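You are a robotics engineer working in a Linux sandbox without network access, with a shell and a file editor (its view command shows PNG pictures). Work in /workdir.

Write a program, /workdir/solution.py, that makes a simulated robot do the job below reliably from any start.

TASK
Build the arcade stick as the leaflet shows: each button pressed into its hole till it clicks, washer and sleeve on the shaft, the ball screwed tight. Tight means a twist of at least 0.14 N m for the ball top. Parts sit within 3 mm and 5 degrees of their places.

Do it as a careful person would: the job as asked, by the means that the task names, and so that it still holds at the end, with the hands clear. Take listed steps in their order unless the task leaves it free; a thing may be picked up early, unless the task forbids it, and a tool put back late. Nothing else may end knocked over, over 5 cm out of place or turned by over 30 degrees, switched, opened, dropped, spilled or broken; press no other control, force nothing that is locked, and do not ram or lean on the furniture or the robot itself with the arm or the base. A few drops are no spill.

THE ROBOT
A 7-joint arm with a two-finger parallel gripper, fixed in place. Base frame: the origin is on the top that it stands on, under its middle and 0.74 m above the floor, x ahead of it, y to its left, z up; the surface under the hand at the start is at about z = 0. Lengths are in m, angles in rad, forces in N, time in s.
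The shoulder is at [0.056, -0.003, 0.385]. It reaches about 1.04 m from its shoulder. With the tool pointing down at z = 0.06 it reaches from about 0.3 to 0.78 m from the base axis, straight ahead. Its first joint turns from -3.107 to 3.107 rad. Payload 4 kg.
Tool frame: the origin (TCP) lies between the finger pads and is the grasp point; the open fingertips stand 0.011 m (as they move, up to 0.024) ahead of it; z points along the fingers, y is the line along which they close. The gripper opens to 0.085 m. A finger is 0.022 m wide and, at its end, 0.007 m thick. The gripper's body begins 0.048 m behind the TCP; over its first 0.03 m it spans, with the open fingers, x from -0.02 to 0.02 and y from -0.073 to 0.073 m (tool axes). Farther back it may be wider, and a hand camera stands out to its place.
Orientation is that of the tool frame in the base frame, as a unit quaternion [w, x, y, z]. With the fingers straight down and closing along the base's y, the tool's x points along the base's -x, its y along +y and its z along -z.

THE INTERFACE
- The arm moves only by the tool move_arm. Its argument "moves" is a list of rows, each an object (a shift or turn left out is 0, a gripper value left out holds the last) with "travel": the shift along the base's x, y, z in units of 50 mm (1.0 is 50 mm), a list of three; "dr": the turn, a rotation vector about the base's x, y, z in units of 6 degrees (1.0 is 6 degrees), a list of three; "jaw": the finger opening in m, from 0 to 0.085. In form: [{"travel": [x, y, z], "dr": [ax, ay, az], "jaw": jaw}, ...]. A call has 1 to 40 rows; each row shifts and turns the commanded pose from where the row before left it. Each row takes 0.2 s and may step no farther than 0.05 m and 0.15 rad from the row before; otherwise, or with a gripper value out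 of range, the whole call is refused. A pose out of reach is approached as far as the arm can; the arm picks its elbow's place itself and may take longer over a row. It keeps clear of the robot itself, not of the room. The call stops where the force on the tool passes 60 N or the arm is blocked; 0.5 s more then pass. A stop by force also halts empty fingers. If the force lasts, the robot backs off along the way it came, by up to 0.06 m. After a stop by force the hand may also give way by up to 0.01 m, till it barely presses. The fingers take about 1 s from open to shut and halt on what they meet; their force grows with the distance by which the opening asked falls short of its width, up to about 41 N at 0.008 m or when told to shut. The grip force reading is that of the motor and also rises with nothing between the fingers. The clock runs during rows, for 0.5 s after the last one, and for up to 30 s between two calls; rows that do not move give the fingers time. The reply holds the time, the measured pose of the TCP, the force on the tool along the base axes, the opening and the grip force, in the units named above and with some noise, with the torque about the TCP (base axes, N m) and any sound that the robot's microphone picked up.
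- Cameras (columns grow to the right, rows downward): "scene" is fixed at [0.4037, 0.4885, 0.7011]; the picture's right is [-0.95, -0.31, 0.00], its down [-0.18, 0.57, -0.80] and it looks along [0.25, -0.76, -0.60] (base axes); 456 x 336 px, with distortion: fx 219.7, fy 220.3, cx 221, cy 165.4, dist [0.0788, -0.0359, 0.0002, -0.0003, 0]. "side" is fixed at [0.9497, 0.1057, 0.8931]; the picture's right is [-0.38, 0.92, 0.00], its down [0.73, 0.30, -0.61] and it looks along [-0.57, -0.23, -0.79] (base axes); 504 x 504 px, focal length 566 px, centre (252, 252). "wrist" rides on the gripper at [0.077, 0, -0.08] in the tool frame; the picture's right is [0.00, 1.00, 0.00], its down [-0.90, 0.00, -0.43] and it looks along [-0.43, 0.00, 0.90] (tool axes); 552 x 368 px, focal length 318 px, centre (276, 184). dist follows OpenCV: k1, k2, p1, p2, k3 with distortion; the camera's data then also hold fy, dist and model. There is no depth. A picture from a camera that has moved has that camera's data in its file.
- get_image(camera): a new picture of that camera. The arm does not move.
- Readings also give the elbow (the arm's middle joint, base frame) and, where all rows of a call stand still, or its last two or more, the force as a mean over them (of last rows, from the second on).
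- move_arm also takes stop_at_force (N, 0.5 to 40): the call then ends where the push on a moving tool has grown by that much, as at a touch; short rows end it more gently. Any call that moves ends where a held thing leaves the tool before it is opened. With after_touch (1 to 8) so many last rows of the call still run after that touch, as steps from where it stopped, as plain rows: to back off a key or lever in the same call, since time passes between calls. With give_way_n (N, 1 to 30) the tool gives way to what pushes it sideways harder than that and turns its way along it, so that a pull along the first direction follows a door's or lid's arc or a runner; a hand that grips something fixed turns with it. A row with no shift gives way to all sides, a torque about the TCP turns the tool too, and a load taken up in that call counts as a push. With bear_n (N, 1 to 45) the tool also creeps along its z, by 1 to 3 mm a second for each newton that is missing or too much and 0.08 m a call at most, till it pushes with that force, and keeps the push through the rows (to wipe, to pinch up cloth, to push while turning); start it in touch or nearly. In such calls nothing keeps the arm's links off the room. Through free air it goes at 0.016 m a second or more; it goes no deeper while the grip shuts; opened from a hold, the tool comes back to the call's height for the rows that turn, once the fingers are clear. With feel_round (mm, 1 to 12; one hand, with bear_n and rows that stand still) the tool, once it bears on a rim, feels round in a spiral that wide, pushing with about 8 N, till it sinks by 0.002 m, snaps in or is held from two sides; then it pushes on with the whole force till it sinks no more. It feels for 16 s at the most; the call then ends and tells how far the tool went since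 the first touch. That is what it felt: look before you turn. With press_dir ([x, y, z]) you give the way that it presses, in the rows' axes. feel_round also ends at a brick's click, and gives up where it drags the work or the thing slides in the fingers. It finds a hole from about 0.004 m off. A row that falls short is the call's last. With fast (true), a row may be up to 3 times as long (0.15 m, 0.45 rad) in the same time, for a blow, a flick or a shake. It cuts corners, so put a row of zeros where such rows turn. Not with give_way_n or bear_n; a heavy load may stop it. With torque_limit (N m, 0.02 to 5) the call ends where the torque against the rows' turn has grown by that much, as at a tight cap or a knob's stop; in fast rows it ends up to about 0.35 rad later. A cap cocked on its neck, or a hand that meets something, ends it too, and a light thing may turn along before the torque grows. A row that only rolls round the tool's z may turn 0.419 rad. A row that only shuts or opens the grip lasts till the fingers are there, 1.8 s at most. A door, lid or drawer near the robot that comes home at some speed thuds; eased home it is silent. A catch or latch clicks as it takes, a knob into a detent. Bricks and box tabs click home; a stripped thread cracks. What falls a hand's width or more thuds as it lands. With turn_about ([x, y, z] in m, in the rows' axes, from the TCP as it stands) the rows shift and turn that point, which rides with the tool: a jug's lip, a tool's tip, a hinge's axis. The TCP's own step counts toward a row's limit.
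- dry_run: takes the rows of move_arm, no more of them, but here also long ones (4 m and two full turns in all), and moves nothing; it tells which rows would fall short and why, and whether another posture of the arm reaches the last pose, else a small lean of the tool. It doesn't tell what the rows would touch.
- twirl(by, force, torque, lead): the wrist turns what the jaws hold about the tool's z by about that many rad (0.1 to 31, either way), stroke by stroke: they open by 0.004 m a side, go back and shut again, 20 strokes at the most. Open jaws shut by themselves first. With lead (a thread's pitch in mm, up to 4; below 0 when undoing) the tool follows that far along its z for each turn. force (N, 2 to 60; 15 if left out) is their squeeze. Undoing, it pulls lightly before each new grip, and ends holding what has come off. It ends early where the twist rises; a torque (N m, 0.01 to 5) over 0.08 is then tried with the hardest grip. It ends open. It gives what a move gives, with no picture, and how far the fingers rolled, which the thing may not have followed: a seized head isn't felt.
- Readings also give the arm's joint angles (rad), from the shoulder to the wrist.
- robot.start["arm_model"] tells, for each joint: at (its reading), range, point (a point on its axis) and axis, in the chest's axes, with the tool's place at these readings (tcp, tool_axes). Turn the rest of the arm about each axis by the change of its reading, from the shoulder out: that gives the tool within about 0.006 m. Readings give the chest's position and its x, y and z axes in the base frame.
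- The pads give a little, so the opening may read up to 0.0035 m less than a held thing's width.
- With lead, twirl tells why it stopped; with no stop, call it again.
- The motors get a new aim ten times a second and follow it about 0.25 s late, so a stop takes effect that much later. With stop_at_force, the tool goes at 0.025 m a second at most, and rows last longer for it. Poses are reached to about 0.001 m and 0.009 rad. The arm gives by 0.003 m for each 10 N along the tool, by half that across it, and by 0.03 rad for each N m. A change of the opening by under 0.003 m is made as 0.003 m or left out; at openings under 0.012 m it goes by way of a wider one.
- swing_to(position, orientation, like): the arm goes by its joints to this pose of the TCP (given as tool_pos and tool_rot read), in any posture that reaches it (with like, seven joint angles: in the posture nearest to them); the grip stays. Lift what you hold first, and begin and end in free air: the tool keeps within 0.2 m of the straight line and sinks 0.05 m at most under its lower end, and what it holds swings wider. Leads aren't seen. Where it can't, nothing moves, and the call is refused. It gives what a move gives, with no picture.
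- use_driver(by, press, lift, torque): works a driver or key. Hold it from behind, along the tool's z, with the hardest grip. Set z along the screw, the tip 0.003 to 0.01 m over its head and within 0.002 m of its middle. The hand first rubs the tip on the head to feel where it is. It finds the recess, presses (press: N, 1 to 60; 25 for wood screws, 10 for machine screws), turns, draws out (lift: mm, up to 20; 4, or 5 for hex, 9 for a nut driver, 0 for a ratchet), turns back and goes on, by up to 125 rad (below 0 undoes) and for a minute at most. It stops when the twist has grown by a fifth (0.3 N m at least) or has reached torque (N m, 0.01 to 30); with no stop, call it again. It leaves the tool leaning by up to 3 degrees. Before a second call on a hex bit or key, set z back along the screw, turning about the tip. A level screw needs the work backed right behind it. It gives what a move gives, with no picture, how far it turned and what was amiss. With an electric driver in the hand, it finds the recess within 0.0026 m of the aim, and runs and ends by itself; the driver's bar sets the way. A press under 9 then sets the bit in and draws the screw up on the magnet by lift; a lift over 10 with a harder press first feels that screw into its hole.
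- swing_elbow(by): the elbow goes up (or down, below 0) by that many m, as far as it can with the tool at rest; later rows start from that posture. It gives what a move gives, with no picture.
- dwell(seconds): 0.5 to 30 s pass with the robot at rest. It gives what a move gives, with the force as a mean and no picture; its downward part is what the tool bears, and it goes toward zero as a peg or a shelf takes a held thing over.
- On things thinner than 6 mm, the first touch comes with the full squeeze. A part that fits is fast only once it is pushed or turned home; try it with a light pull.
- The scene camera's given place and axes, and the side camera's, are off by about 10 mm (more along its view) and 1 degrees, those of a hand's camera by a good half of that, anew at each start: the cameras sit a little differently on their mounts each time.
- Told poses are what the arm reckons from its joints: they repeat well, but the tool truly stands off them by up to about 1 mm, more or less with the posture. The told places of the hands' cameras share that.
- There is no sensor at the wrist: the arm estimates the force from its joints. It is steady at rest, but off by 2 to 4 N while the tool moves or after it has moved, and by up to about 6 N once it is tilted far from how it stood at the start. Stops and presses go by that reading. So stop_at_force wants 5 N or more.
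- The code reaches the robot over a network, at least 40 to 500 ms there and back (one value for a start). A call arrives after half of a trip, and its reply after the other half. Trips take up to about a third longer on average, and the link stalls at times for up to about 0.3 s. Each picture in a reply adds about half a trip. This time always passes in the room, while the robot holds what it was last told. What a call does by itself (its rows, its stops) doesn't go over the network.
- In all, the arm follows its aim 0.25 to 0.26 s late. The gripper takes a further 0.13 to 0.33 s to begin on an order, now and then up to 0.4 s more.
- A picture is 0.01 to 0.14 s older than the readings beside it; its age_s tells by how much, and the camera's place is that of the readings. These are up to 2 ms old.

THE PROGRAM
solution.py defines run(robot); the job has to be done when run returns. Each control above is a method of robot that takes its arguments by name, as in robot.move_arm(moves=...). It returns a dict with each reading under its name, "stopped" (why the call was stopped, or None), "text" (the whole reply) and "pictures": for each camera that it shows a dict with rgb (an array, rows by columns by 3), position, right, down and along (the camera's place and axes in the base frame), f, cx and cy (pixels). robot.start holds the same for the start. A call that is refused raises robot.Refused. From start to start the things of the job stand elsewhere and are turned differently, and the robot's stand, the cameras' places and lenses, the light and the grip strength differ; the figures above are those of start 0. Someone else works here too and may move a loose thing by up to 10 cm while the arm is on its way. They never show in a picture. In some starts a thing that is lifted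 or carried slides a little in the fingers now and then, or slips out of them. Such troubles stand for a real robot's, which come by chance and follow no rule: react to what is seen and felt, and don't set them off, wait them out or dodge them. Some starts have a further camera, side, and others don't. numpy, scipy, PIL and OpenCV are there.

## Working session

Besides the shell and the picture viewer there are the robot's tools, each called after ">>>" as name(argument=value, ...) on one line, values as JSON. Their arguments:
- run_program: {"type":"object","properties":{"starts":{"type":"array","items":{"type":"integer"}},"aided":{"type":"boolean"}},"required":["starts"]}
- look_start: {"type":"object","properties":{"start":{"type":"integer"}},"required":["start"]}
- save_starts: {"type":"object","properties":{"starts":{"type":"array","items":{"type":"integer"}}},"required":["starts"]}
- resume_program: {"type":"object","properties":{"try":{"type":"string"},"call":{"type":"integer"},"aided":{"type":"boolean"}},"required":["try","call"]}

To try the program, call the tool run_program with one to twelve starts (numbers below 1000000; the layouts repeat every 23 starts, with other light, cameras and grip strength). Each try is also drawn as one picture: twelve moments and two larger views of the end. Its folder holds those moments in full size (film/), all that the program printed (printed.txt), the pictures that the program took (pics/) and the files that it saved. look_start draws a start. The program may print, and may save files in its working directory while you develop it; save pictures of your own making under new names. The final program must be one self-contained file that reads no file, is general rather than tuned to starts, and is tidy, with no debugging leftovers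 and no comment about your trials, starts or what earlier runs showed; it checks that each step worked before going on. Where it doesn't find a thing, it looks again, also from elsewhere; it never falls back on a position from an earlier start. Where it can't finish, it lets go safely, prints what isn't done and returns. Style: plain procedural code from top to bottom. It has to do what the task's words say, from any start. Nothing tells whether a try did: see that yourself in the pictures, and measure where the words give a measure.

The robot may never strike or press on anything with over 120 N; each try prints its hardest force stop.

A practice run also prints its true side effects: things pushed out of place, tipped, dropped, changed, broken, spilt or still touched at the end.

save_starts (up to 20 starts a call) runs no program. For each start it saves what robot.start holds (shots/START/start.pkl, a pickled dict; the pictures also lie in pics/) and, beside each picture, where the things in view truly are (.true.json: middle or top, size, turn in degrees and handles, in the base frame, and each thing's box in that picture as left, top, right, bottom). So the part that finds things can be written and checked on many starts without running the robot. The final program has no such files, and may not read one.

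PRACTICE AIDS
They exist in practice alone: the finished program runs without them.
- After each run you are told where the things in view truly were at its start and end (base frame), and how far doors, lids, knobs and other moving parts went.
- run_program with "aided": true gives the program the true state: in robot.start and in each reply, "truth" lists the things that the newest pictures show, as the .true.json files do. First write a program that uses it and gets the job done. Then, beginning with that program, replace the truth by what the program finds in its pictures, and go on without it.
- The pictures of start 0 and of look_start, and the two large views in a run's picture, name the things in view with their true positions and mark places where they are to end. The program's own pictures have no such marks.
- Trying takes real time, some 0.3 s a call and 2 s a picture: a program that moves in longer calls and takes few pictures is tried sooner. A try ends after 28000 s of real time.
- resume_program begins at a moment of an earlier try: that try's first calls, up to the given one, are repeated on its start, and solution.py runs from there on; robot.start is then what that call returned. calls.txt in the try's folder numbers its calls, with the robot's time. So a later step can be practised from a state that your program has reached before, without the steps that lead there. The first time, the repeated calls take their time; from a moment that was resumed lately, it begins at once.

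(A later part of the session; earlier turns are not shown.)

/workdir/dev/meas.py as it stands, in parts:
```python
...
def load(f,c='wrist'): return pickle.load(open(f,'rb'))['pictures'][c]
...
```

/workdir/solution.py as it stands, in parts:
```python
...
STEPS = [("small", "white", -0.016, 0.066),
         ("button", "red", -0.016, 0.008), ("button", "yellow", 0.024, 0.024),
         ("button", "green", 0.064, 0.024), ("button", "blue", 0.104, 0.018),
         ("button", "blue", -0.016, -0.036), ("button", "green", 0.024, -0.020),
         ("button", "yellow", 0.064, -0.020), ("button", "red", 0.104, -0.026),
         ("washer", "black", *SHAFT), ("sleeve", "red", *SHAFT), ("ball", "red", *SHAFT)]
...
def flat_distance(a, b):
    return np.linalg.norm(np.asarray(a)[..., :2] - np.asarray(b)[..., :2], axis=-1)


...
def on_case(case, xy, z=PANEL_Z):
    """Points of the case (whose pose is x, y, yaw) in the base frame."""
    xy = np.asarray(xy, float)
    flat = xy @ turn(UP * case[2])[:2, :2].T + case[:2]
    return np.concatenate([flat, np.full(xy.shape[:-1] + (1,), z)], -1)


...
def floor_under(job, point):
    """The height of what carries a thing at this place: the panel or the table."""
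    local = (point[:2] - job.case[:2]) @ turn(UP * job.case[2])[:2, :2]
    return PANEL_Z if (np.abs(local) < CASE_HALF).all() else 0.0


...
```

>>> run_program(starts=[58,59,60,61,62,63,64,65,66,67,68,69])

```text
start 58: the program ran to its end; ended at 1300 s after 539 calls; force stops 0; side effects: none; picture: runs/032_start58/film.png
truly, at the start (base frame, m): arcade stick case middle [0.446, -0.249, 0.047], turned 179.0 degrees; dust washer middle [0.637, -0.297, 0.016], turned -88.0 degrees; shaft sleeve middle [0.575, -0.099, 0.012], turned -20.0 degrees; red arcade button middle [0.398, -0.089, 0.014], turned 27.0 degrees; yellow arcade button middle [0.709, -0.297, 0.014], turned -123.0 degrees; green arcade button middle [0.165, -0.017, 0.014], turned 177.0 degrees; blue arcade button middle [0.335, -0.085, 0.014], turned 178.0 degrees; blue arcade button middle [0.154, -0.093, 0.014], turned -52.0 degrees; green arcade button middle [0.39, -0.397, 0.014], turned 148.0 degrees; yellow arcade button middle [0.171, -0.384, 0.014], turned 178.0 degrees; red arcade button middle [0.188, -0.178, 0.014], turned 158.0 degrees; small arcade button middle [0.249, -0.224, 0.014], turned -126.0 degrees; ball top middle [0.699, -0.179, 0.016], turned -99.0 degrees; washer rest middle [0.637, -0.297, 0.007], turned -88.0 degrees; arcade stick leaflet middle [0.425, -0.539, 0.133], turned 180.0 degrees
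truly, at the end (base frame, m): arcade stick case middle [0.446, -0.25, 0.047], turned 179.0 degrees; dust washer middle [0.534, -0.247, 0.058], turned -100.0 degrees; shaft sleeve middle [0.534, -0.247, 0.071], turned 35.0 degrees; red arcade button middle [0.342, -0.222, 0.051], turned 53.0 degrees; yellow arcade button middle [0.422, -0.273, 0.051], turned -123.0 degrees; green arcade button middle [0.422, -0.229, 0.051], turned -117.0 degrees; blue arcade button middle [0.342, -0.266, 0.051], turned -137.0 degrees; blue arcade button middle [0.463, -0.214, 0.051], turned -113.0 degrees; green arcade button middle [0.382, -0.273, 0.051], turned 36.0 degrees; yellow arcade button middle [0.382, -0.229, 0.051], turned 109.0 degrees; red arcade button middle [0.462, -0.258, 0.051], turned 169.0 degrees; small arcade button middle [0.461, -0.316, 0.051], turned -145.0 degrees; ball top middle [0.534, -0.247, 0.1], turned -89.0 degrees; washer rest middle [0.636, -0.297, 0.007], turned -88.0 degrees; arcade stick leaflet middle [0.425, -0.539, 0.133], turned 180.0 degrees
truly, parts that move: black lotion pump slides from 0 (shut) to 6 (open) mm: -0 at the start, -0 to -0 on the way, -0 at the end; red mist button slides from 0 (shut) to 5 (open) mm: -0 at the start, -0 to -0 on the way, -0 at the end; teal mist button slides from 0 (shut) to 5 (open) mm: -0 at the start, -0 to -0 on the way, -0 at the end
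The arcade stick is built.

start 59: the program ran to its end; ended at 993 s after 352 calls; force stops 0; side effects: none; picture: runs/032_start59/film.png
truly, at the start (base frame, m): arcade stick case middle [0.539, -0.247, 0.047], turned 178.0 degrees; dust washer middle [0.776, -0.374, 0.016], turned -78.0 degrees; shaft sleeve middle [0.732, -0.21, 0.012], turned 119.0 degrees; red arcade button middle [0.465, -0.077, 0.014], turned -100.0 degrees; yellow arcade button middle [0.683, -0.399, 0.014], turned -66.0 degrees; green arcade button middle [0.33, -0.128, 0.014], turned 175.0 degrees; blue arcade button middle [0.45, -0.398, 0.014], turned -106.0 degrees; blue arcade button middle [0.252, -0.386, 0.014], turned 103.0 degrees; green arcade button middle [0.564, -0.026, 0.014], turned 40.0 degrees; yellow arcade button middle [0.325, -0.21, 0.014], turned -25.0 degrees; red arcade button middle [0.661, -0.081, 0.014], turned -149.0 degrees; small arcade button middle [0.245, -0.244, 0.014], turned 50.0 degrees; ball top middle [0.655, -0.012, 0.016], turned -95.0 degrees
truly, at the end (base frame, m): arcade stick case middle [0.54, -0.247, 0.047], turned 178.0 degrees; dust washer middle [0.628, -0.247, 0.058], turned -136.0 degrees; shaft sleeve middle [0.628, -0.246, 0.071], turned 96.0 degrees; red arcade button middle [0.555, -0.256, 0.051], turned -39.0 degrees; yellow arcade button middle [0.515, -0.27, 0.051], turned -163.0 degrees; green arcade button middle [0.516, -0.226, 0.051], turned -115.0 degrees; blue arcade button middle [0.557, -0.212, 0.051], turned 84.0 degrees; blue arcade button middle [0.435, -0.261, 0.051], turned 44.0 degrees; green arcade button middle [0.475, -0.268, 0.051], turned 33.0 degrees; yellow arcade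 button middle [0.476, -0.224, 0.051], turned -31.0 degrees; red arcade button middle [0.437, -0.217, 0.051], turned -129.0 degrees; small arcade button middle [0.553, -0.314, 0.051], turned 6.0 degrees; ball top middle [0.628, -0.247, 0.1], turned -95.0 degrees; washer rest middle [0.776, -0.374, 0.007], turned -78.0 degrees; arcade stick leaflet middle [0.525, -0.539, 0.133], turned 180.0 degrees
truly, parts that move: black lotion pump slides from 0 (shut) to 6 (open) mm: -0 at the start, -0 to -0 on the way, -0 at the end; red mist button slides from 0 (shut) to 5 (open) mm: -0 at the start, -0 to -0 on the way, -0 at the end; teal mist button slides from 0 (shut) to 5 (open) mm: -0 at the start, -0 to -0 on the way, -0 at the end
The arcade stick is built.

start 60: the program ran to its end; ended at 1072 s after 425 calls; force stops 0; side effects: none; picture: runs/032_start60/film.png
truly, at the start (base frame, m): arcade stick case middle [0.381, -0.001, 0.047], turned -50.0 degrees; dust washer middle [0.178, 0.12, 0.016], turned 72.0 degrees; shaft sleeve middle [0.526, 0.06, 0.012], turned -22.0 degrees; red arcade button middle [0.532, -0.227, 0.014], turned 145.0 degrees; yellow arcade button middle [0.263, 0.161, 0.014], turned -167.0 degrees; green arcade button middle [0.301, -0.268, 0.014], turned 151.0 degrees; blue arcade button middle [0.592, -0.061, 0.014], turned -133.0 degrees; blue arcade button middle [0.359, -0.204, 0.014], turned -107.0 degrees; green arcade button middle [0.175, -0.06, 0.014], turned 2.0 degrees; yellow arcade button middle [0.545, -0.154, 0.014], turned 170.0 degrees; red arcade button middle [0.235, -0.136, 0.014], turned -46.0 degrees; small arcade button middle [0.605, -0.182, 0.014], turned 54.0 degrees; ball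 top middle [0.211, 0.249, 0.016], turned 18.0 degrees; arcade stick leaflet middle [0.587, 0.191, 0.133], turned -44.0 degrees; black lotion pump middle [0.659, -0.214, 0.111], slid to -0.0 (shut 0.0, open 0.006); black lotion top middle [0.662, -0.21, 0.053], turned -135.0 degrees
truly, at the end (base frame, m): arcade stick case middle [0.381, -0.001, 0.047], turned -50.0 degrees; dust washer middle [0.322, 0.064, 0.058], turned 27.0 degrees; shaft sleeve middle [0.321, 0.064, 0.071], turned 104.0 degrees; red arcade button middle [0.429, -0.097, 0.051], turned 86.0 degrees; yellow arcade button middle [0.407, -0.062, 0.051], turned 163.0 degrees; green arcade button middle [0.381, -0.032, 0.051], turned 84.0 degrees; blue arcade button middle [0.343, -0.012, 0.051], turned -65.0 degrees; blue arcade button middle [0.462, -0.068, 0.051], turned 148.0 degrees; green arcade button middle [0.441, -0.034, 0.051], turned -12.0 degrees; yellow arcade button middle [0.415, -0.003, 0.051], turned 26.0 degrees; red arcade button middle [0.377, 0.017, 0.051], turned -39.0 degrees; small arcade button middle [0.421, 0.054, 0.051], turned 119.0 degrees; ball top middle [0.321, 0.064, 0.1], turned -7.0 degrees; washer rest middle [0.178, 0.12, 0.007], turned 72.0 degrees; arcade stick leaflet middle [0.587, 0.191, 0.133], turned -44.0 degrees
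truly, parts that move: black lotion pump slides from 0 (shut) to 6 (open) mm: -0 at the start, -0 to -0 on the way, -0 at the end; red mist button slides from 0 (shut) to 5 (open) mm: -0 at the start, -0 to -0 on the way, -0 at the end; teal mist button slides from 0 (shut) to 5 (open) mm: -0 at the start, -0 to -0 on the way, -0 at the end
The arcade stick is built.

start 61: the program ran to its end; ended at 939 s after 396 calls; force stops 0; side effects: none; picture: runs/032_start61/film.png
truly, at the start (base frame, m): arcade stick case middle [0.475, -0.205, 0.047], turned 180.0 degrees; dust washer middle [0.703, -0.24, 0.016], turned -103.0 degrees; shaft sleeve middle [0.832, -0.231, 0.012], turned -112.0 degrees; red arcade button middle [0.519, 0.006, 0.014], turned -140.0 degrees; yellow arcade button middle [0.576, -0.348, 0.014], turned 138.0 degrees; green arcade button middle [0.387, 0.025, 0.014], turned -131.0 degrees; blue arcade button middle [0.206, -0.357, 0.014], turned 7.0 degrees; blue arcade button middle [0.4, -0.034, 0.014], turned -2.0 degrees; green arcade button middle [0.75, -0.121, 0.014], turned -27.0 degrees; yellow arcade button middle [0.255, -0.296, 0.014], turned 133.0 degrees; red arcade button middle [0.289, -0.183, 0.014], turned -127.0 degrees; small arcade button middle [0.233, -0.229, 0.014], turned -20.0 degrees; ball top middle [0.676, 0.012, 0.016], turned -132.0 degrees; washer rest middle [0.703, -0.24, 0.007], turned -103.0 degrees; arcade stick leaflet middle [0.497, -0.496, 0.133], turned -179.0 degrees; black lotion pump middle [0.133, -0.265, 0.111], slid to -0.0 (shut 0.0, open 0.006)
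truly, at the end (base frame, m): arcade stick case middle [0.475, -0.205, 0.047], turned -180.0 degrees; dust washer middle [0.562, -0.201, 0.058], turned -115.0 degrees; shaft sleeve middle [0.563, -0.201, 0.071], turned 103.0 degrees; red arcade button middle [0.491, -0.213, 0.051], turned -81.0 degrees; yellow arcade button middle [0.451, -0.229, 0.051], turned 57.0 degrees; green arcade button middle [0.411, -0.229, 0.051], turned -87.0 degrees; blue arcade button middle [0.371, -0.223, 0.051], turned -4.0 degrees; blue arcade button middle [0.491, -0.169, 0.051], turned 11.0 degrees; green arcade button middle [0.451, -0.185, 0.051], turned 87.0 degrees; yellow arcade button middle [0.411, -0.185, 0.051], turned 92.0 degrees; red arcade button middle [0.371, -0.179, 0.051], turned -123.0 degrees; small arcade button middle [0.491, -0.271, 0.051], turned -10.0 degrees; ball top middle [0.563, -0.201, 0.1], turned -63.0 degrees; washer rest middle [0.703, -0.24, 0.007], turned -103.0 degrees; arcade stick leaflet middle [0.497, -0.496, 0.133], turned -179.0 degrees
truly, parts that move: black lotion pump slides from 0 (shut) to 6 (open) mm: -0 at the start, -0 to -0 on the way, -0 at the end; red mist button slides from 0 (shut) to 5 (open) mm: -0 at the start, -0 to -0 on the way, -0 at the end; teal mist button slides from 0 (shut) to 5 (open) mm: -0 at the start, -0 to -0 on the way, -0 at the end
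The arcade stick is built.

start 62: the program ran to its end; ended at 967 s after 360 calls; force stops 0; side effects: none; picture: runs/032_start62/film.png
truly, at the start (base frame, m): arcade stick case middle [0.475, -0.255, 0.047], turned -180.0 degrees; dust washer middle [0.662, -0.219, 0.016], turned -91.0 degrees; shaft sleeve middle [0.78, -0.105, 0.012], turned 48.0 degrees; red arcade button middle [0.454, -0.091, 0.014], turned -158.0 degrees; yellow arcade button middle [0.781, -0.203, 0.014], turned 86.0 degrees; green arcade button middle [0.231, -0.37, 0.014], turned 47.0 degrees; blue arcade button middle [0.379, -0.406, 0.014], turned -166.0 degrees; blue arcade button middle [0.294, -0.389, 0.014], turned 76.0 degrees; green arcade button middle [0.68, -0.344, 0.014], turned 27.0 degrees; yellow arcade button middle [0.353, -0.085, 0.014], turned -13.0 degrees; red arcade button middle [0.227, -0.265, 0.014], turned 146.0 degrees; small arcade button middle [0.176, -0.143, 0.014], turned -5.0 degrees; ball top middle [0.524, -0.089, 0.016], turned -56.0 degrees
truly, at the end (base frame, m): arcade stick case middle [0.475, -0.255, 0.047], turned -180.0 degrees; dust washer middle [0.563, -0.251, 0.058], turned -107.0 degrees; shaft sleeve middle [0.563, -0.251, 0.071], turned 81.0 degrees; red arcade button middle [0.491, -0.263, 0.051], turned -128.0 degrees; yellow arcade button middle [0.451, -0.279, 0.051], turned 135.0 degrees; green arcade button middle [0.411, -0.279, 0.051], turned -15.0 degrees; blue arcade button middle [0.491, -0.219, 0.051], turned 13.0 degrees; blue arcade button middle [0.371, -0.273, 0.051], turned -10.0 degrees; green arcade button middle [0.451, -0.235, 0.051], turned 80.0 degrees; yellow arcade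 button middle [0.411, -0.235, 0.051], turned 30.0 degrees; red arcade button middle [0.371, -0.229, 0.051], turned 100.0 degrees; small arcade button middle [0.491, -0.321, 0.051], turned 12.0 degrees; ball top middle [0.563, -0.251, 0.1], turned -160.0 degrees; washer rest middle [0.662, -0.219, 0.007], turned -91.0 degrees; arcade stick leaflet middle [0.465, -0.545, 0.133], turned 180.0 degrees
truly, parts that move: black lotion pump slides from 0 (shut) to 6 (open) mm: -0 at the start, -0 to -0 on the way, -0 at the end; red mist button slides from 0 (shut) to 5 (open) mm: -0 at the start, -0 to -0 on the way, -0 at the end
The arcade stick is built.

start 63: the program ran to its end; ended at 1069 s after 466 calls; force stops 0; side effects: none; picture: runs/032_start63/film.png
truly, at the start (base frame, m): arcade stick case middle [0.416, -0.224, 0.047], turned 179.0 degrees; dust washer middle [0.642, -0.264, 0.016], turned -89.0 degrees; shaft sleeve middle [0.583, -0.041, 0.012], turned 48.0 degrees; red arcade button middle [0.401, -0.032, 0.014], turned -34.0 degrees; yellow arcade button middle [0.643, -0.347, 0.014], turned 84.0 degrees; green arcade button middle [0.315, -0.358, 0.014], turned -90.0 degrees; blue arcade button middle [0.202, -0.26, 0.014], turned 41.0 degrees; blue arcade button middle [0.197, -0.199, 0.014], turned 111.0 degrees; green arcade button middle [0.743, -0.256, 0.014], turned 102.0 degrees; yellow arcade button middle [0.328, 0.023, 0.014], turned 134.0 degrees; red arcade button middle [0.29, -0.063, 0.014], turned 143.0 degrees; small arcade button middle [0.164, -0.423, 0.014], turned -1.0 degrees; ball top middle [0.715, -0.125, 0.016], turned -36.0 degrees; arcade stick leaflet middle [0.425, -0.489, 0.133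], turned 180.0 degrees; black lotion pump middle [0.083, -0.265, 0.111], slid to -0.0 (shut 0.0, open 0.006); black lotion top middle [0.083, -0.27, 0.053], turned 90.0 degrees
truly, at the end (base frame, m): arcade stick case middle [0.416, -0.224, 0.047], turned 179.0 degrees; dust washer middle [0.504, -0.222, 0.058], turned -113.0 degrees; shaft sleeve middle [0.504, -0.221, 0.071], turned -10.0 degrees; red arcade button middle [0.313, -0.197, 0.051], turned -14.0 degrees; yellow arcade button middle [0.392, -0.248, 0.051], turned 14.0 degrees; green arcade button middle [0.393, -0.204, 0.051], turned -115.0 degrees; blue arcade button middle [0.433, -0.188, 0.051], turned -3.0 degrees; blue arcade button middle [0.312, -0.241, 0.051], turned 78.0 degrees; green arcade button middle [0.352, -0.247, 0.051], turned 74.0 degrees; yellow arcade button middle [0.353, -0.203, 0.051], turned -106.0 degrees; red arcade button middle [0.432, -0.232, 0.051], turned 177.0 degrees; small arcade button middle [0.431, -0.29, 0.051], turned 34.0 degrees; ball top middle [0.504, -0.221, 0.1], turned -88.0 degrees; washer rest middle [0.642, -0.264, 0.007], turned -89.0 degrees; arcade stick leaflet middle [0.425, -0.489, 0.133], turned 180.0 degrees; black lotion pump middle [0.083, -0.265, 0.111], slid to -0.0 (shut 0.0, open 0.006)
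truly, parts that move: black lotion pump slides from 0 (shut) to 6 (open) mm: -0 at the start, -0 to -0 on the way, -0 at the end; red mist button slides from 0 (shut) to 5 (open) mm: -0 at the start, -0 to -0 on the way, -0 at the end; teal mist button slides from 0 (shut) to 5 (open) mm: -0 at the start, -0 to -0 on the way, -0 at the end; long pump slides from 0 (shut) to 20 (open) mm: -0 at the start, -0 to -0 on the way, -0 at the end
The arcade stick is built.

start 64: the program ran to its end; ended at 1002 s after 391 calls; force stops 0; side effects: none; picture: runs/032_start64/film.png
truly, at the start (base frame, m): arcade stick case middle [0.476, -0.111, 0.047], turned -92.0 degrees; dust washer middle [0.637, -0.292, 0.016], turned -100.0 degrees; shaft sleeve middle [0.41, -0.357, 0.012], turned 53.0 degrees; red arcade button middle [0.285, -0.074, 0.014], turned -133.0 degrees; yellow arcade button middle [0.668, -0.366, 0.014], turned -75.0 degrees; green arcade button middle [0.355, -0.302, 0.014], turned -124.0 degrees; blue arcade button middle [0.287, -0.377, 0.014], turned 80.0 degrees; blue arcade button middle [0.282, -0.187, 0.014], turned -5.0 degrees; green arcade button middle [0.793, -0.158, 0.014], turned 22.0 degrees; yellow arcade button middle [0.539, -0.309, 0.014], turned -94.0 degrees; red arcade button middle [0.579, -0.382, 0.014], turned -163.0 degrees; small arcade button middle [0.19, -0.401, 0.014], turned 117.0 degrees; ball top middle [0.651, -0.193, 0.016], turned -26.0 degrees; washer rest middle [0.637, -0.292, 0.007], turned -100.0 degrees; black lotion pump middle [0.183, -0.315, 0.111], slid to -0.0 (shut 0.0, open 0.006); black lotion top middle [0.183, -0.32, 0.053], turned 90.0 degrees
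truly, at the end (base frame, m): arcade stick case middle [0.476, -0.111, 0.047], turned -92.0 degrees; dust washer middle [0.474, -0.023, 0.058], turned -97.0 degrees; shaft sleeve middle [0.474, -0.023, 0.071], turned -105.0 degrees; red arcade button middle [0.447, -0.215, 0.051], turned -75.0 degrees; yellow arcade button middle [0.499, -0.136, 0.051], turned 156.0 degrees; green arcade button middle [0.455, -0.135, 0.051], turned -50.0 degrees; blue arcade button middle [0.491, -0.216, 0.051], turned -63.0 degrees; blue arcade button middle [0.44, -0.094, 0.051], turned -19.0 degrees; green arcade button middle [0.498, -0.176, 0.051], turned -104.0 degrees; yellow arcade button middle [0.454, -0.175, 0.051], turned 85.0 degrees; red arcade button middle [0.484, -0.096, 0.051], turned 123.0 degrees; small arcade button middle [0.542, -0.097, 0.051], turned -68.0 degrees; ball top middle [0.474, -0.023, 0.1], turned -60.0 degrees; washer rest middle [0.637, -0.292, 0.007], turned -100.0 degrees; teal cover middle [0.2, -0.22, 0.014], turned -90.0 degrees; black lotion pump middle [0.183, -0.315, 0.111], slid to -0.0 (shut 0.0, open 0.006)
truly, parts that move: black lotion pump slides from 0 (shut) to 6 (open) mm: -0 at the start, -0 to -0 on the way, -0 at the end; red mist button slides from 0 (shut) to 5 (open) mm: -0 at the start, -0 to -0 on the way, -0 at the end; teal mist button slides from 0 (shut) to 5 (open) mm: -0 at the start, -0 to -0 on the way, -0 at the end
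The arcade stick is built.

start 65: the program ran to its end; ended at 1052 s after 420 calls; force stops 0; side effects: none; picture: runs/032_start65/film.png
truly, at the start (base frame, m): arcade stick case middle [0.485, -0.25, 0.047], turned -179.0 degrees; dust washer middle [0.681, -0.366, 0.016], turned -98.0 degrees; shaft sleeve middle [0.713, -0.295, 0.012], turned 40.0 degrees; red arcade button middle [0.297, -0.41, 0.014], turned 104.0 degrees; yellow arcade button middle [0.787, -0.35, 0.014], turned 167.0 degrees; green arcade button middle [0.22, -0.436, 0.014], turned 52.0 degrees; blue arcade button middle [0.47, -0.396, 0.014], turned 95.0 degrees; blue arcade button middle [0.355, -0.045, 0.014], turned -114.0 degrees; green arcade button middle [0.695, -0.246, 0.014], turned -46.0 degrees; yellow arcade button middle [0.248, -0.307, 0.014], turned 80.0 degrees; red arcade button middle [0.259, -0.186, 0.014], turned -109.0 degrees; small arcade button middle [0.462, -0.098, 0.014], turned 142.0 degrees; ball top middle [0.69, -0.117, 0.016], turned 126.0 degrees
truly, at the end (base frame, m): arcade stick case middle [0.485, -0.25, 0.047], turned -178.0 degrees; dust washer middle [0.573, -0.244, 0.058], turned -77.0 degrees; shaft sleeve middle [0.573, -0.243, 0.071], turned -28.0 degrees; red arcade button middle [0.38, -0.226, 0.051], turned 28.0 degrees; yellow arcade button middle [0.461, -0.274, 0.051], turned 26.0 degrees; green arcade button middle [0.421, -0.275, 0.051], turned 119.0 degrees; blue arcade button middle [0.381, -0.27, 0.051], turned 23.0 degrees; blue arcade button middle [0.5, -0.213, 0.051], turned -155.0 degrees; green arcade button middle [0.46, -0.23, 0.051], turned -153.0 degrees; yellow arcade button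 middle [0.42, -0.231, 0.051], turned 103.0 degrees; red arcade button middle [0.501, -0.257, 0.051], turned -106.0 degrees; small arcade button middle [0.502, -0.315, 0.051], turned -173.0 degrees; ball top middle [0.573, -0.243, 0.1], turned 92.0 degrees; washer rest middle [0.681, -0.366, 0.007], turned -98.0 degrees; arcade stick leaflet middle [0.469, -0.544, 0.133], turned 180.0 degrees
truly, parts that move: black lotion pump slides from 0 (shut) to 6 (open) mm: -0 at the start, -0 to -0 on the way, -0 at the end; red mist button slides from 0 (shut) to 5 (open) mm: -0 at the start, -0 to -0 on the way, -0 at the end; teal mist button slides from 0 (shut) to 5 (open) mm: -0 at the start, -0 to -0 on the way, -0 at the end
The arcade stick is built.

start 66: the program ran to its end; ended at 1047 s after 408 calls; force stops 0; side effects: none; picture: runs/032_start66/film.png
truly, at the start (base frame, m): arcade stick case middle [0.477, 0.232, 0.047], turned -41.0 degrees; dust washer middle [0.698, 0.312, 0.016], turned -48.0 degrees; shaft sleeve middle [0.631, 0.41, 0.012], turned 37.0 degrees; red arcade button middle [0.362, 0.021, 0.014], turned -66.0 degrees; yellow arcade button middle [0.79, 0.212, 0.014], turned -73.0 degrees; green arcade button middle [0.35, 0.112, 0.014], turned 76.0 degrees; blue arcade button middle [0.431, 0.006, 0.014], turned -153.0 degrees; blue arcade button middle [0.243, 0.27, 0.014], turned -115.0 degrees; green arcade button middle [0.567, 0.015, 0.014], turned -40.0 degrees; yellow arcade button middle [0.662, 0.146, 0.014], turned -94.0 degrees; red arcade button middle [0.54, -0.087, 0.014], turned -108.0 degrees; small arcade button middle [0.511, -0.028, 0.014], turned -117.0 degrees; ball top middle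 [0.74, 0.413, 0.016], turned 142.0 degrees; black lotion pump middle [0.352, -0.093, 0.111], slid to -0.0 (shut 0.0, open 0.006); washer rest middle [0.698, 0.312, 0.007], turned -48.0 degrees; black lotion top middle [0.356, -0.097, 0.053], turned 135.0 degrees
truly, at the end (base frame, m): arcade stick case middle [0.477, 0.232, 0.047], turned -41.0 degrees; dust washer middle [0.408, 0.286, 0.058], turned -66.0 degrees; shaft sleeve middle [0.408, 0.286, 0.071], turned 51.0 degrees; red arcade button middle [0.539, 0.144, 0.051], turned 130.0 degrees; yellow arcade button middle [0.511, 0.234, 0.051], turned 145.0 degrees; green arcade button middle [0.482, 0.201, 0.051], turned 5.0 degrees; blue arcade button middle [0.442, 0.215, 0.051], turned -174.0 degrees; blue arcade button middle [0.568, 0.177, 0.051], turned 174.0 degrees; green arcade button middle [0.541, 0.208, 0.051], turned 160.0 degrees; yellow arcade button middle [0.513, 0.175, 0.051], turned 97.0 degrees; red arcade button middle [0.47, 0.248, 0.051], turned 122.0 degrees; small arcade button middle [0.508, 0.292, 0.051], turned 175.0 degrees; ball top middle [0.408, 0.286, 0.1], turned 151.0 degrees; washer rest middle [0.698, 0.312, 0.007], turned -48.0 degrees; teal cover middle [0.297, -0.014, 0.014], turned -45.0 degrees; black lotion pump middle [0.352, -0.093, 0.111], slid to -0.0 (shut 0.0, open 0.006)
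truly, parts that move: black lotion pump slides from 0 (shut) to 6 (open) mm: -0 at the start, -0 to -0 on the way, -0 at the end; red mist button slides from 0 (shut) to 5 (open) mm: -0 at the start, -0 to -0 on the way, -0 at the end; teal mist button slides from 0 (shut) to 5 (open) mm: -0 at the start, -0 to -0 on the way, -0 at the end
The arcade stick is built.

start 67: the program ran to its end; ended at 1142 s after 421 calls; force stops 0; side effects: none; picture: runs/032_start67/film.png
truly, at the start (base frame, m): arcade stick case middle [0.535, -0.249, 0.047], turned -179.0 degrees; dust washer middle [0.738, -0.353, 0.016], turned -94.0 degrees; shaft sleeve middle [0.85, -0.332, 0.012], turned -2.0 degrees; red arcade button middle [0.333, -0.246, 0.014], turned -56.0 degrees; yellow arcade button middle [0.832, -0.22, 0.014], turned 66.0 degrees; green arcade button middle [0.65, -0.391, 0.014], turned -137.0 degrees; blue arcade button middle [0.246, -0.278, 0.014], turned 95.0 degrees; blue arcade button middle [0.376, -0.015, 0.014], turned 160.0 degrees; green arcade button middle [0.718, -0.08, 0.014], turned 5.0 degrees; yellow arcade button middle [0.334, -0.377, 0.014], turned -135.0 degrees; red arcade button middle [0.349, -0.105, 0.014], turned -128.0 degrees; small arcade button middle [0.39, -0.455, 0.014], turned -38.0 degrees; ball top middle [0.664, -0.094, 0.016], turned -175.0 degrees; red mist button middle [0.135, -0.32, 0.111], slid to -0.0 (shut 0.0, open 0.005); travel set leaflet middle [0.005, -0.539, 0.133], turned 180.0 degrees; black lotion pump middle [0.183, -0.315, 0.111], slid to -0.0 (shut 0.0, open 0.006)
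truly, at the end (base frame, m): arcade stick case middle [0.535, -0.249, 0.047], turned -179.0 degrees; dust washer middle [0.622, -0.244, 0.058], turned -95.0 degrees; shaft sleeve middle [0.622, -0.244, 0.071], turned -3.0 degrees; red arcade button middle [0.43, -0.224, 0.051], turned -122.0 degrees; yellow arcade button middle [0.511, -0.273, 0.051], turned 130.0 degrees; green arcade button middle [0.471, -0.274, 0.051], turned 144.0 degrees; blue arcade button middle [0.431, -0.268, 0.051], turned 118.0 degrees; blue arcade button middle [0.55, -0.213, 0.051], turned 95.0 degrees; green arcade button middle [0.51, -0.229, 0.051], turned 35.0 degrees; yellow arcade button middle [0.47, -0.23, 0.051], turned -145.0 degrees; red arcade button middle [0.551, -0.257, 0.051], turned -84.0 degrees; small arcade button middle [0.551, -0.315, 0.051], turned -176.0 degrees; ball top middle [0.623, -0.244, 0.1], turned -129.0 degrees; washer rest middle [0.738, -0.353, 0.007], turned -94.0 degrees; arcade stick leaflet middle [0.649, -0.551, 0.133], turned -179.0 degrees
truly, parts that move: red mist button slides from 0 (shut) to 5 (open) mm: -0 at the start, -0 to -0 on the way, -0 at the end; black lotion pump slides from 0 (shut) to 6 (open) mm: -0 at the start, -0 to -0 on the way, -0 at the end; teal mist button slides from 0 (shut) to 5 (open) mm: -0 at the start, -0 to -0 on the way, -0 at the end
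The arcade stick is built.

start 68: the program ran to its end; ended at 900 s after 372 calls; force stops 0; side effects: none; picture: runs/032_start68/film.png
truly, at the start (base frame, m): arcade stick case middle [0.518, -0.255, 0.047], turned -178.0 degrees; dust washer middle [0.718, -0.358, 0.016], turned -118.0 degrees; shaft sleeve middle [0.635, -0.407, 0.012], turned -77.0 degrees; red arcade button middle [0.457, -0.022, 0.014], turned 136.0 degrees; yellow arcade button middle [0.735, -0.222, 0.014], turned -6.0 degrees; green arcade button middle [0.286, -0.261, 0.014], turned -55.0 degrees; blue arcade button middle [0.259, -0.401, 0.014], turned -169.0 degrees; blue arcade button middle [0.531, -0.112, 0.014], turned -24.0 degrees; green arcade button middle [0.88, -0.187, 0.014], turned -140.0 degrees; yellow arcade button middle [0.355, -0.091, 0.014], turned -78.0 degrees; red arcade button middle [0.229, -0.164, 0.014], turned -82.0 degrees; small arcade button middle [0.41, -0.112, 0.014], turned -77.0 degrees; ball top middle [0.7, -0.111, 0.016], turned 120.0 degrees
truly, at the end (base frame, m): arcade stick case middle [0.518, -0.255, 0.047], turned -178.0 degrees; dust washer middle [0.605, -0.248, 0.058], turned -128.0 degrees; shaft sleeve middle [0.605, -0.248, 0.071], turned -174.0 degrees; red arcade button middle [0.413, -0.232, 0.051], turned 99.0 degrees; yellow arcade button middle [0.453, -0.236, 0.051], turned 9.0 degrees; green arcade button middle [0.493, -0.235, 0.051], turned -6.0 degrees; blue arcade button middle [0.414, -0.276, 0.051], turned 179.0 degrees; blue arcade button middle [0.533, -0.218, 0.051], turned -19.0 degrees; green arcade button middle [0.454, -0.28, 0.051], turned -158.0 degrees; yellow arcade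 button middle [0.494, -0.279, 0.051], turned -31.0 degrees; red arcade button middle [0.534, -0.262, 0.051], turned -109.0 degrees; small arcade button middle [0.535, -0.32, 0.051], turned -33.0 degrees; ball top middle [0.605, -0.248, 0.1], turned 39.0 degrees; washer rest middle [0.718, -0.358, 0.007], turned -118.0 degrees; arcade stick leaflet middle [0.523, -0.543, 0.133], turned 178.0 degrees; black lotion pump middle [0.183, -0.315, 0.111], slid to -0.0 (shut 0.0, open 0.006)
truly, parts that move: black lotion pump slides from 0 (shut) to 6 (open) mm: -0 at the start, -0 to -0 on the way, -0 at the end; red mist button slides from 0 (shut) to 5 (open) mm: -0 at the start, -0 to -0 on the way, -0 at the end; teal mist button slides from 0 (shut) to 5 (open) mm: -0 at the start, -0 to -0 on the way, -0 at the end
The arcade stick is built.

start 69: the program ran to its end; ended at 1111 s after 462 calls; force stops 0; side effects: none; picture: runs/032_start69/film.png
truly, at the start (base frame, m): arcade stick case middle [0.375, -0.205, 0.047], turned 180.0 degrees; dust washer middle [0.599, -0.204, 0.016], turned -71.0 degrees; shaft sleeve middle [0.448, -0.341, 0.012], turned -66.0 degrees; red arcade button middle [0.466, -0.046, 0.014], turned -103.0 degrees; yellow arcade button middle [0.581, -0.05, 0.014], turned 109.0 degrees; green arcade button middle [0.346, -0.049, 0.014], turned -31.0 degrees; blue arcade button middle [0.177, -0.249, 0.014], turned 79.0 degrees; blue arcade button middle [0.139, -0.121, 0.014], turned -40.0 degrees; green arcade button middle [0.747, -0.295, 0.014], turned -176.0 degrees; yellow arcade button middle [0.354, -0.353, 0.014], turned 9.0 degrees; red arcade button middle [0.122, -0.385, 0.014], turned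 -145.0 degrees; small arcade button middle [0.142, -0.449, 0.014], turned 2.0 degrees; ball top middle [0.658, -0.065, 0.016], turned 111.0 degrees; black lotion pump middle [0.033, -0.265, 0.111], slid to -0.0 (shut 0.0, open 0.006); black lotion top middle [0.033, -0.27, 0.053], turned 90.0 degrees; red mist button middle [-0.015, -0.27, 0.111], slid to -0.0 (shut 0.0, open 0.005)
truly, at the end (base frame, m): arcade stick case middle [0.375, -0.205, 0.047], turned -180.0 degrees; dust washer middle [0.462, -0.201, 0.058], turned -108.0 degrees; shaft sleeve middle [0.463, -0.201, 0.071], turned -171.0 degrees; red arcade button middle [0.391, -0.213, 0.051], turned -67.0 degrees; yellow arcade button middle [0.351, -0.229, 0.051], turned 100.0 degrees; green arcade button middle [0.351, -0.185, 0.051], turned -67.0 degrees; blue arcade button middle [0.271, -0.223, 0.051], turned 10.0 degrees; blue arcade button middle [0.391, -0.169, 0.051], turned -81.0 degrees; green arcade button middle [0.311, -0.229, 0.051], turned -173.0 degrees; yellow arcade button middle [0.311, -0.185, 0.051], turned -48.0 degrees; red arcade button middle [0.271, -0.179, 0.051], turned 105.0 degrees; small arcade button middle [0.391, -0.271, 0.051], turned 15.0 degrees; ball top middle [0.463, -0.201, 0.1], turned 42.0 degrees; washer rest middle [0.599, -0.204, 0.007], turned -71.0 degrees; arcade stick leaflet middle [0.441, -0.512, 0.133], turned -176.0 degrees
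truly, parts that move: black lotion pump slides from 0 (shut) to 6 (open) mm: -0 at the start, -0 to -0 on the way, -0 at the end; red mist button slides from 0 (shut) to 5 (open) mm: -0 at the start, -0 to -0 on the way, -0 at the end; teal mist button slides from 0 (shut) to 5 (open) mm: -0 at the start, -0 to -0 on the way, -0 at the end
The arcade stick is built.
```

```bash
cd /workdir; cmp solution.py runs/032_start58/solution.py && echo same; python - <<'E'
import glob,json,numpy as np,cv2
exec(open('solution.py').read())
# end states copied from the run's report: case x y yaw; washer; sleeve; R Y G B B G Y R; white; ball
E={58:"446 -250 179 534 -247 534 -247 342 -222 422 -273 422 -229 342 -266 463 -214 382 -273 382 -229 462 -258 461 -316 534 -247",
59:"540 -247 178 628 -247 628 -246 555 -256 515 -270 516 -226 557 -212 435 -261 475 -268 476 -224 437 -217 553 -314 628 -247",
60:"381 -1 -50 322 64 321 64 429 -97 407 -62 381 -32 343 -12 462 -68 441 -34 415 -3 377 17 421 54 321 64",
61:"475 -205 180 562 -201 563 -201 491 -213 451 -229 411 -229 371 -223 491 -169 451 -185 411 -185 371 -179 491 -271 563 -201",
62:"475 -255 180 563 -251 563 -251 491 -263 451 -279 411 -279 491 -219 371 -273 451 -235 411 -235 371 -229 491 -321 563 -251",
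63:"416 -224 179 504 -222 504 -221 313 -197 392 -248 393 -204 433 -188 312 -241 352 -247 353 -203 432 -232 431 -290 504 -221",
64:"476 -111 -92 474 -23 474 -23 447 -215 499 -136 455 -135 491 -216 440 -94 498 -176 454 -175 484 -96 542 -97 474 -23",
65:"485 -250 -178 573 -244 573 -243 380 -226 461 -274 421 -275 381 -270 500 -213 460 -230 420 -231 501 -257 502 -315 573 -243",
66:"477 232 -41 408 286 408 286 539 144 511 234 482 201 442 215 568 177 541 208 513 175 470 248 508 292 408 286",
67:"535 -249 -179 622 -244 622 -244 430 -224 511 -273 471 -274 431 -268 550 -213 510 -229 470 -230 551 -257 551 -315 623 -244",
68:"518 -255 -178 605 -248 605 -248 413 -232 453 -236 493 -235 414 -276 533 -218 454 -280 494 -279 534 -262 535 -320 605 -248",
69:"375 -205 180 462 -201 463 -201 391 -213 351 -229 351 -185 271 -223 391 -169 311 -229 311 -185 271 -179 391 -271 463 -201"}
K=[('washer','black'),('sleeve','red')]+[('button',c) for c in 'red yellow green blue blue green yellow red'.split()]+[('small','white'),('ball','red')]
for s,t in E.items():
    v=np.array(t.split(),float); case=np.array([v[0]/1e3,v[1]/1e3,np.radians(v[2])]); P=v[3:].reshape(-1,2)/1e3
    err=[min(flat_distance(on_case(case,st[2:]),p) for k,p in zip(K,P) if k==st[:2]) for st in STEPS]
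    line=''
    for f in sorted(glob.glob(f'runs/032_start{s}/pics/*wrist.json')):
        d=json.load(open(f)); al=np.array(d['along']);dn=np.array(d['down'])
        z=np.cos(.44)*al-np.sin(.44)*dn; x=-np.sin(.44)*al-np.cos(.44)*dn
        p=np.array(d['position'])-0.077*x+0.08*z
        on=floor_under(SimpleNamespace(case=case),p)>0
        line+='^' if p[2]>0.3 else 'C' if on else 't'
    print(s,'worst %.1f mm'%(max(err)*1e3),line)
E
```

```text
same
58 worst 0.7 mm t^CCC^^^^^^^ttCC^^ttCCttt^^^^^^^^ttCCttCCttCC^^tttttCCtttttCCtttttttt^^^^^^^^tttttttttCCttCCttCCCttCCCttCC
59 worst 1.1 mm ^^^CCC^^^^^^^^^ttCCttCCttCCttCCttCCttCCttCCtttCCtttCCtttCCCttCCCttCC
60 worst 1.2 mm t^CCC^^^^^^^ttCC^^^^tttCCttCCttCCttCCttCCttCtttCCttCCttCCtttCttt^^ttttCCC^^ttCCCttCC
61 worst 1.0 mm ^^CCC^^^^^^^^^ttttCCttCCttCC^^ttCC^^^^ttCCttCC^ttCCttCC^^tttCCttCCCttCtttCCCttCC
62 worst 0.0 mm ^^^CCC^^^^^^^^^ttCCtttCCttCCttCCttCC^^ttCCttCCttCCtttCCttCCCttCCCttCC
63 worst 1.0 mm ^^^CCC^^^^^^^^^^^tttttCCttCCttCC^ttCCttCC^^ttCCttCCttCCttCCtttCCC^^^^^tt^^^^^^^^^tt^^^^^^^^^^^^tttCCCttCC
64 worst 1.1 mm ^^CCC^^^^^^^^^^^tttttCC^ttCCttCC^ttCCttCC^^^^tttCCttCCttCCttCCtttCCCttCCCttCC
65 worst 1.8 mm ^^^^CCC^^^^^^^tttCC^^^^ttCCttCC^^ttCC^^ttCCttCCttCCttCCttCtttCCtttCCC^^^^^^^^CttCCCttCC
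66 worst 0.8 mm ^^CCC^^^^^^^ttCC^^ttCCttCCttCC^^ttCC^^^ttCCttCCttCCttt^ttCCttCCCttCCC^^^^tttttCC
67 worst 1.2 mm ^^^CCC^^^^^^^^^ttC^^^^^^^^ttCCtttCCttCCttCC^^ttCtttCC^^^ttCCttCCttCCttCCttCCCttCCCtttCC
68 worst 1.5 mm ^^^CCC^^^^^^^ttCC^^ttCCttCC^ttCC^^ttCCttCCttCCttCCt^^^ttCCttCCCttCCCttCC
69 worst 1.0 mm ^^^CCC^^^^^^^^^^^tttttCCttCCttCC^^ttCC^^^^ttttCC^^^^^^^^^^^^^^^^ttCCttCCttCCttttttCCtttCCCttCCCttCC
```

```bash
cd /workdir && md5sum solution.py && wc -l solution.py && cat dev/sheet.py && ls -d */032_* 2>/dev/null; ls; for d in $(ls -d */032_* 2>/dev/null); do echo "== $d"; ls $d | tr '\n' ' '; echo; cat $d/printed.txt; ls $d/pics | grep -c png; done
```

```text
cdea446a49e67916aba65767f7adcbf6  solution.py
1646 solution.py
import sys,glob,cv2,numpy as np,re
run=sys.argv[1]; a,b=int(sys.argv[2]),int(sys.argv[3]); cols=int(sys.argv[4]) if len(sys.argv)>4 else 7
fs=sorted(glob.glob(f'runs/{run}/pics/*wrist.png'))
times=[l.split() for l in open(f'runs/{run}/calls.txt') if 'get_image' in l]
off=len(fs)-len(times)
ims=[]
w=1600//cols; h=w*2//3
for i,f in list(enumerate(fs))[a:b]:
    im=cv2.resize(cv2.imread(f),(w,h),interpolation=cv2.INTER_AREA)
    t=times[i-off] if i>=off else ['0','0']
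    cv2.putText(im,f'{i} c{t[0]} {float(t[1]):.0f}s',(3,13),0,0.45,(0,0,0),3);cv2.putText(im,f'{i} c{t[0]} {float(t[1]):.0f}s',(3,13),0,0.45,(255,255,255),1)
    ims.append(im)
while len(ims)%cols: ims.append(np.zeros_like(ims[0]))
cv2.imwrite('view/a.png',np.vstack([np.hstack(ims[i:i+cols]) for i in range(0,len(ims),cols)]))
print(len(fs),off)
runs/032_start58
runs/032_start59
runs/032_start60
runs/032_start61
runs/032_start62
runs/032_start63
runs/032_start64
runs/032_start65
runs/032_start66
runs/032_start67
runs/032_start68
runs/032_start69
__pycache__
dev
pics
runs
shots
solution.py
src
start0
view
== runs/032_start58
calls.txt film film.png pics printed.txt solution.py 
The arcade stick is built.
108
== runs/032_start59
calls.txt film film.png pics printed.txt solution.py 
The arcade stick is built.
70
== runs/032_start60
calls.txt film film.png pics printed.txt solution.py 
The arcade stick is built.
86
== runs/032_start61
calls.txt film film.png pics printed.txt solution.py 
The arcade stick is built.
82
== runs/032_start62
calls.txt film film.png pics printed.txt solution.py 
The arcade stick is built.
71
== runs/032_start63
calls.txt film film.png pics printed.txt solution.py 
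The arcade stick is built.
107
== runs/032_start64
calls.txt film film.png pics printed.txt solution.py 
The arcade stick is built.
79
== runs/032_start65
calls.txt film film.png pics printed.txt solution.py 
The arcade stick is built.
89
== runs/032_start66
calls.txt film film.png pics printed.txt solution.py 
The arcade stick is built.
82
== runs/032_start67
calls.txt film film.png pics printed.txt solution.py 
The arcade stick is built.
89
== runs/032_start68
calls.txt film film.png pics printed.txt solution.py 
The arcade stick is built.
74
== runs/032_start69
calls.txt film film.png pics printed.txt solution.py 
The arcade stick is built.
101
```

```bash
cd /workdir && for s in 58 63 65 67 69; do n=$(ls runs/032_start$s/pics/*wrist.png | wc -l); h=$((n/2)); python dev/sheet.py 032_start$s 0 $h 8; cp view/a.png view/f${s}_a.png; python dev/sheet.py 032_start$s $h 200 8; cp view/a.png view/f${s}_b.png; done; head -30 runs/032_start58/calls.txt | cut -c1-250; grep -il -E "thud|left the|leaves" runs/032_start*/calls.txt
```

```text
106 1
106 1
105 1
105 1
87 1
87 1
87 1
87 1
99 1
99 1
1 1.2 s move_arm
2 9.4 s swing_to
3 9.7 s get_image
4 16.3 s swing_to
5 17.9 s move_arm
6 18.1 s get_image
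7 24.7 s swing_to
8 24.9 s get_image
9 31.4 s swing_to
10 31.7 s get_image
11 33.5 s move_arm
12 39.9 s swing_to
13 40.1 s get_image
14 42.0 s swing_to
15 42.2 s get_image
16 44.8 s swing_to
17 45.0 s get_image
18 47.5 s swing_to
19 47.7 s get_image
20 50.2 s swing_to
21 53.0 s swing_to
22 53.2 s get_image
23 55.7 s swing_to
24 56.0 s get_image
25 59.3 s swing_to
26 59.6 s get_image
27 79.8 s move_arm
28 83.0 s swing_to
29 84.7 s move_arm
30 84.9 s get_image
```

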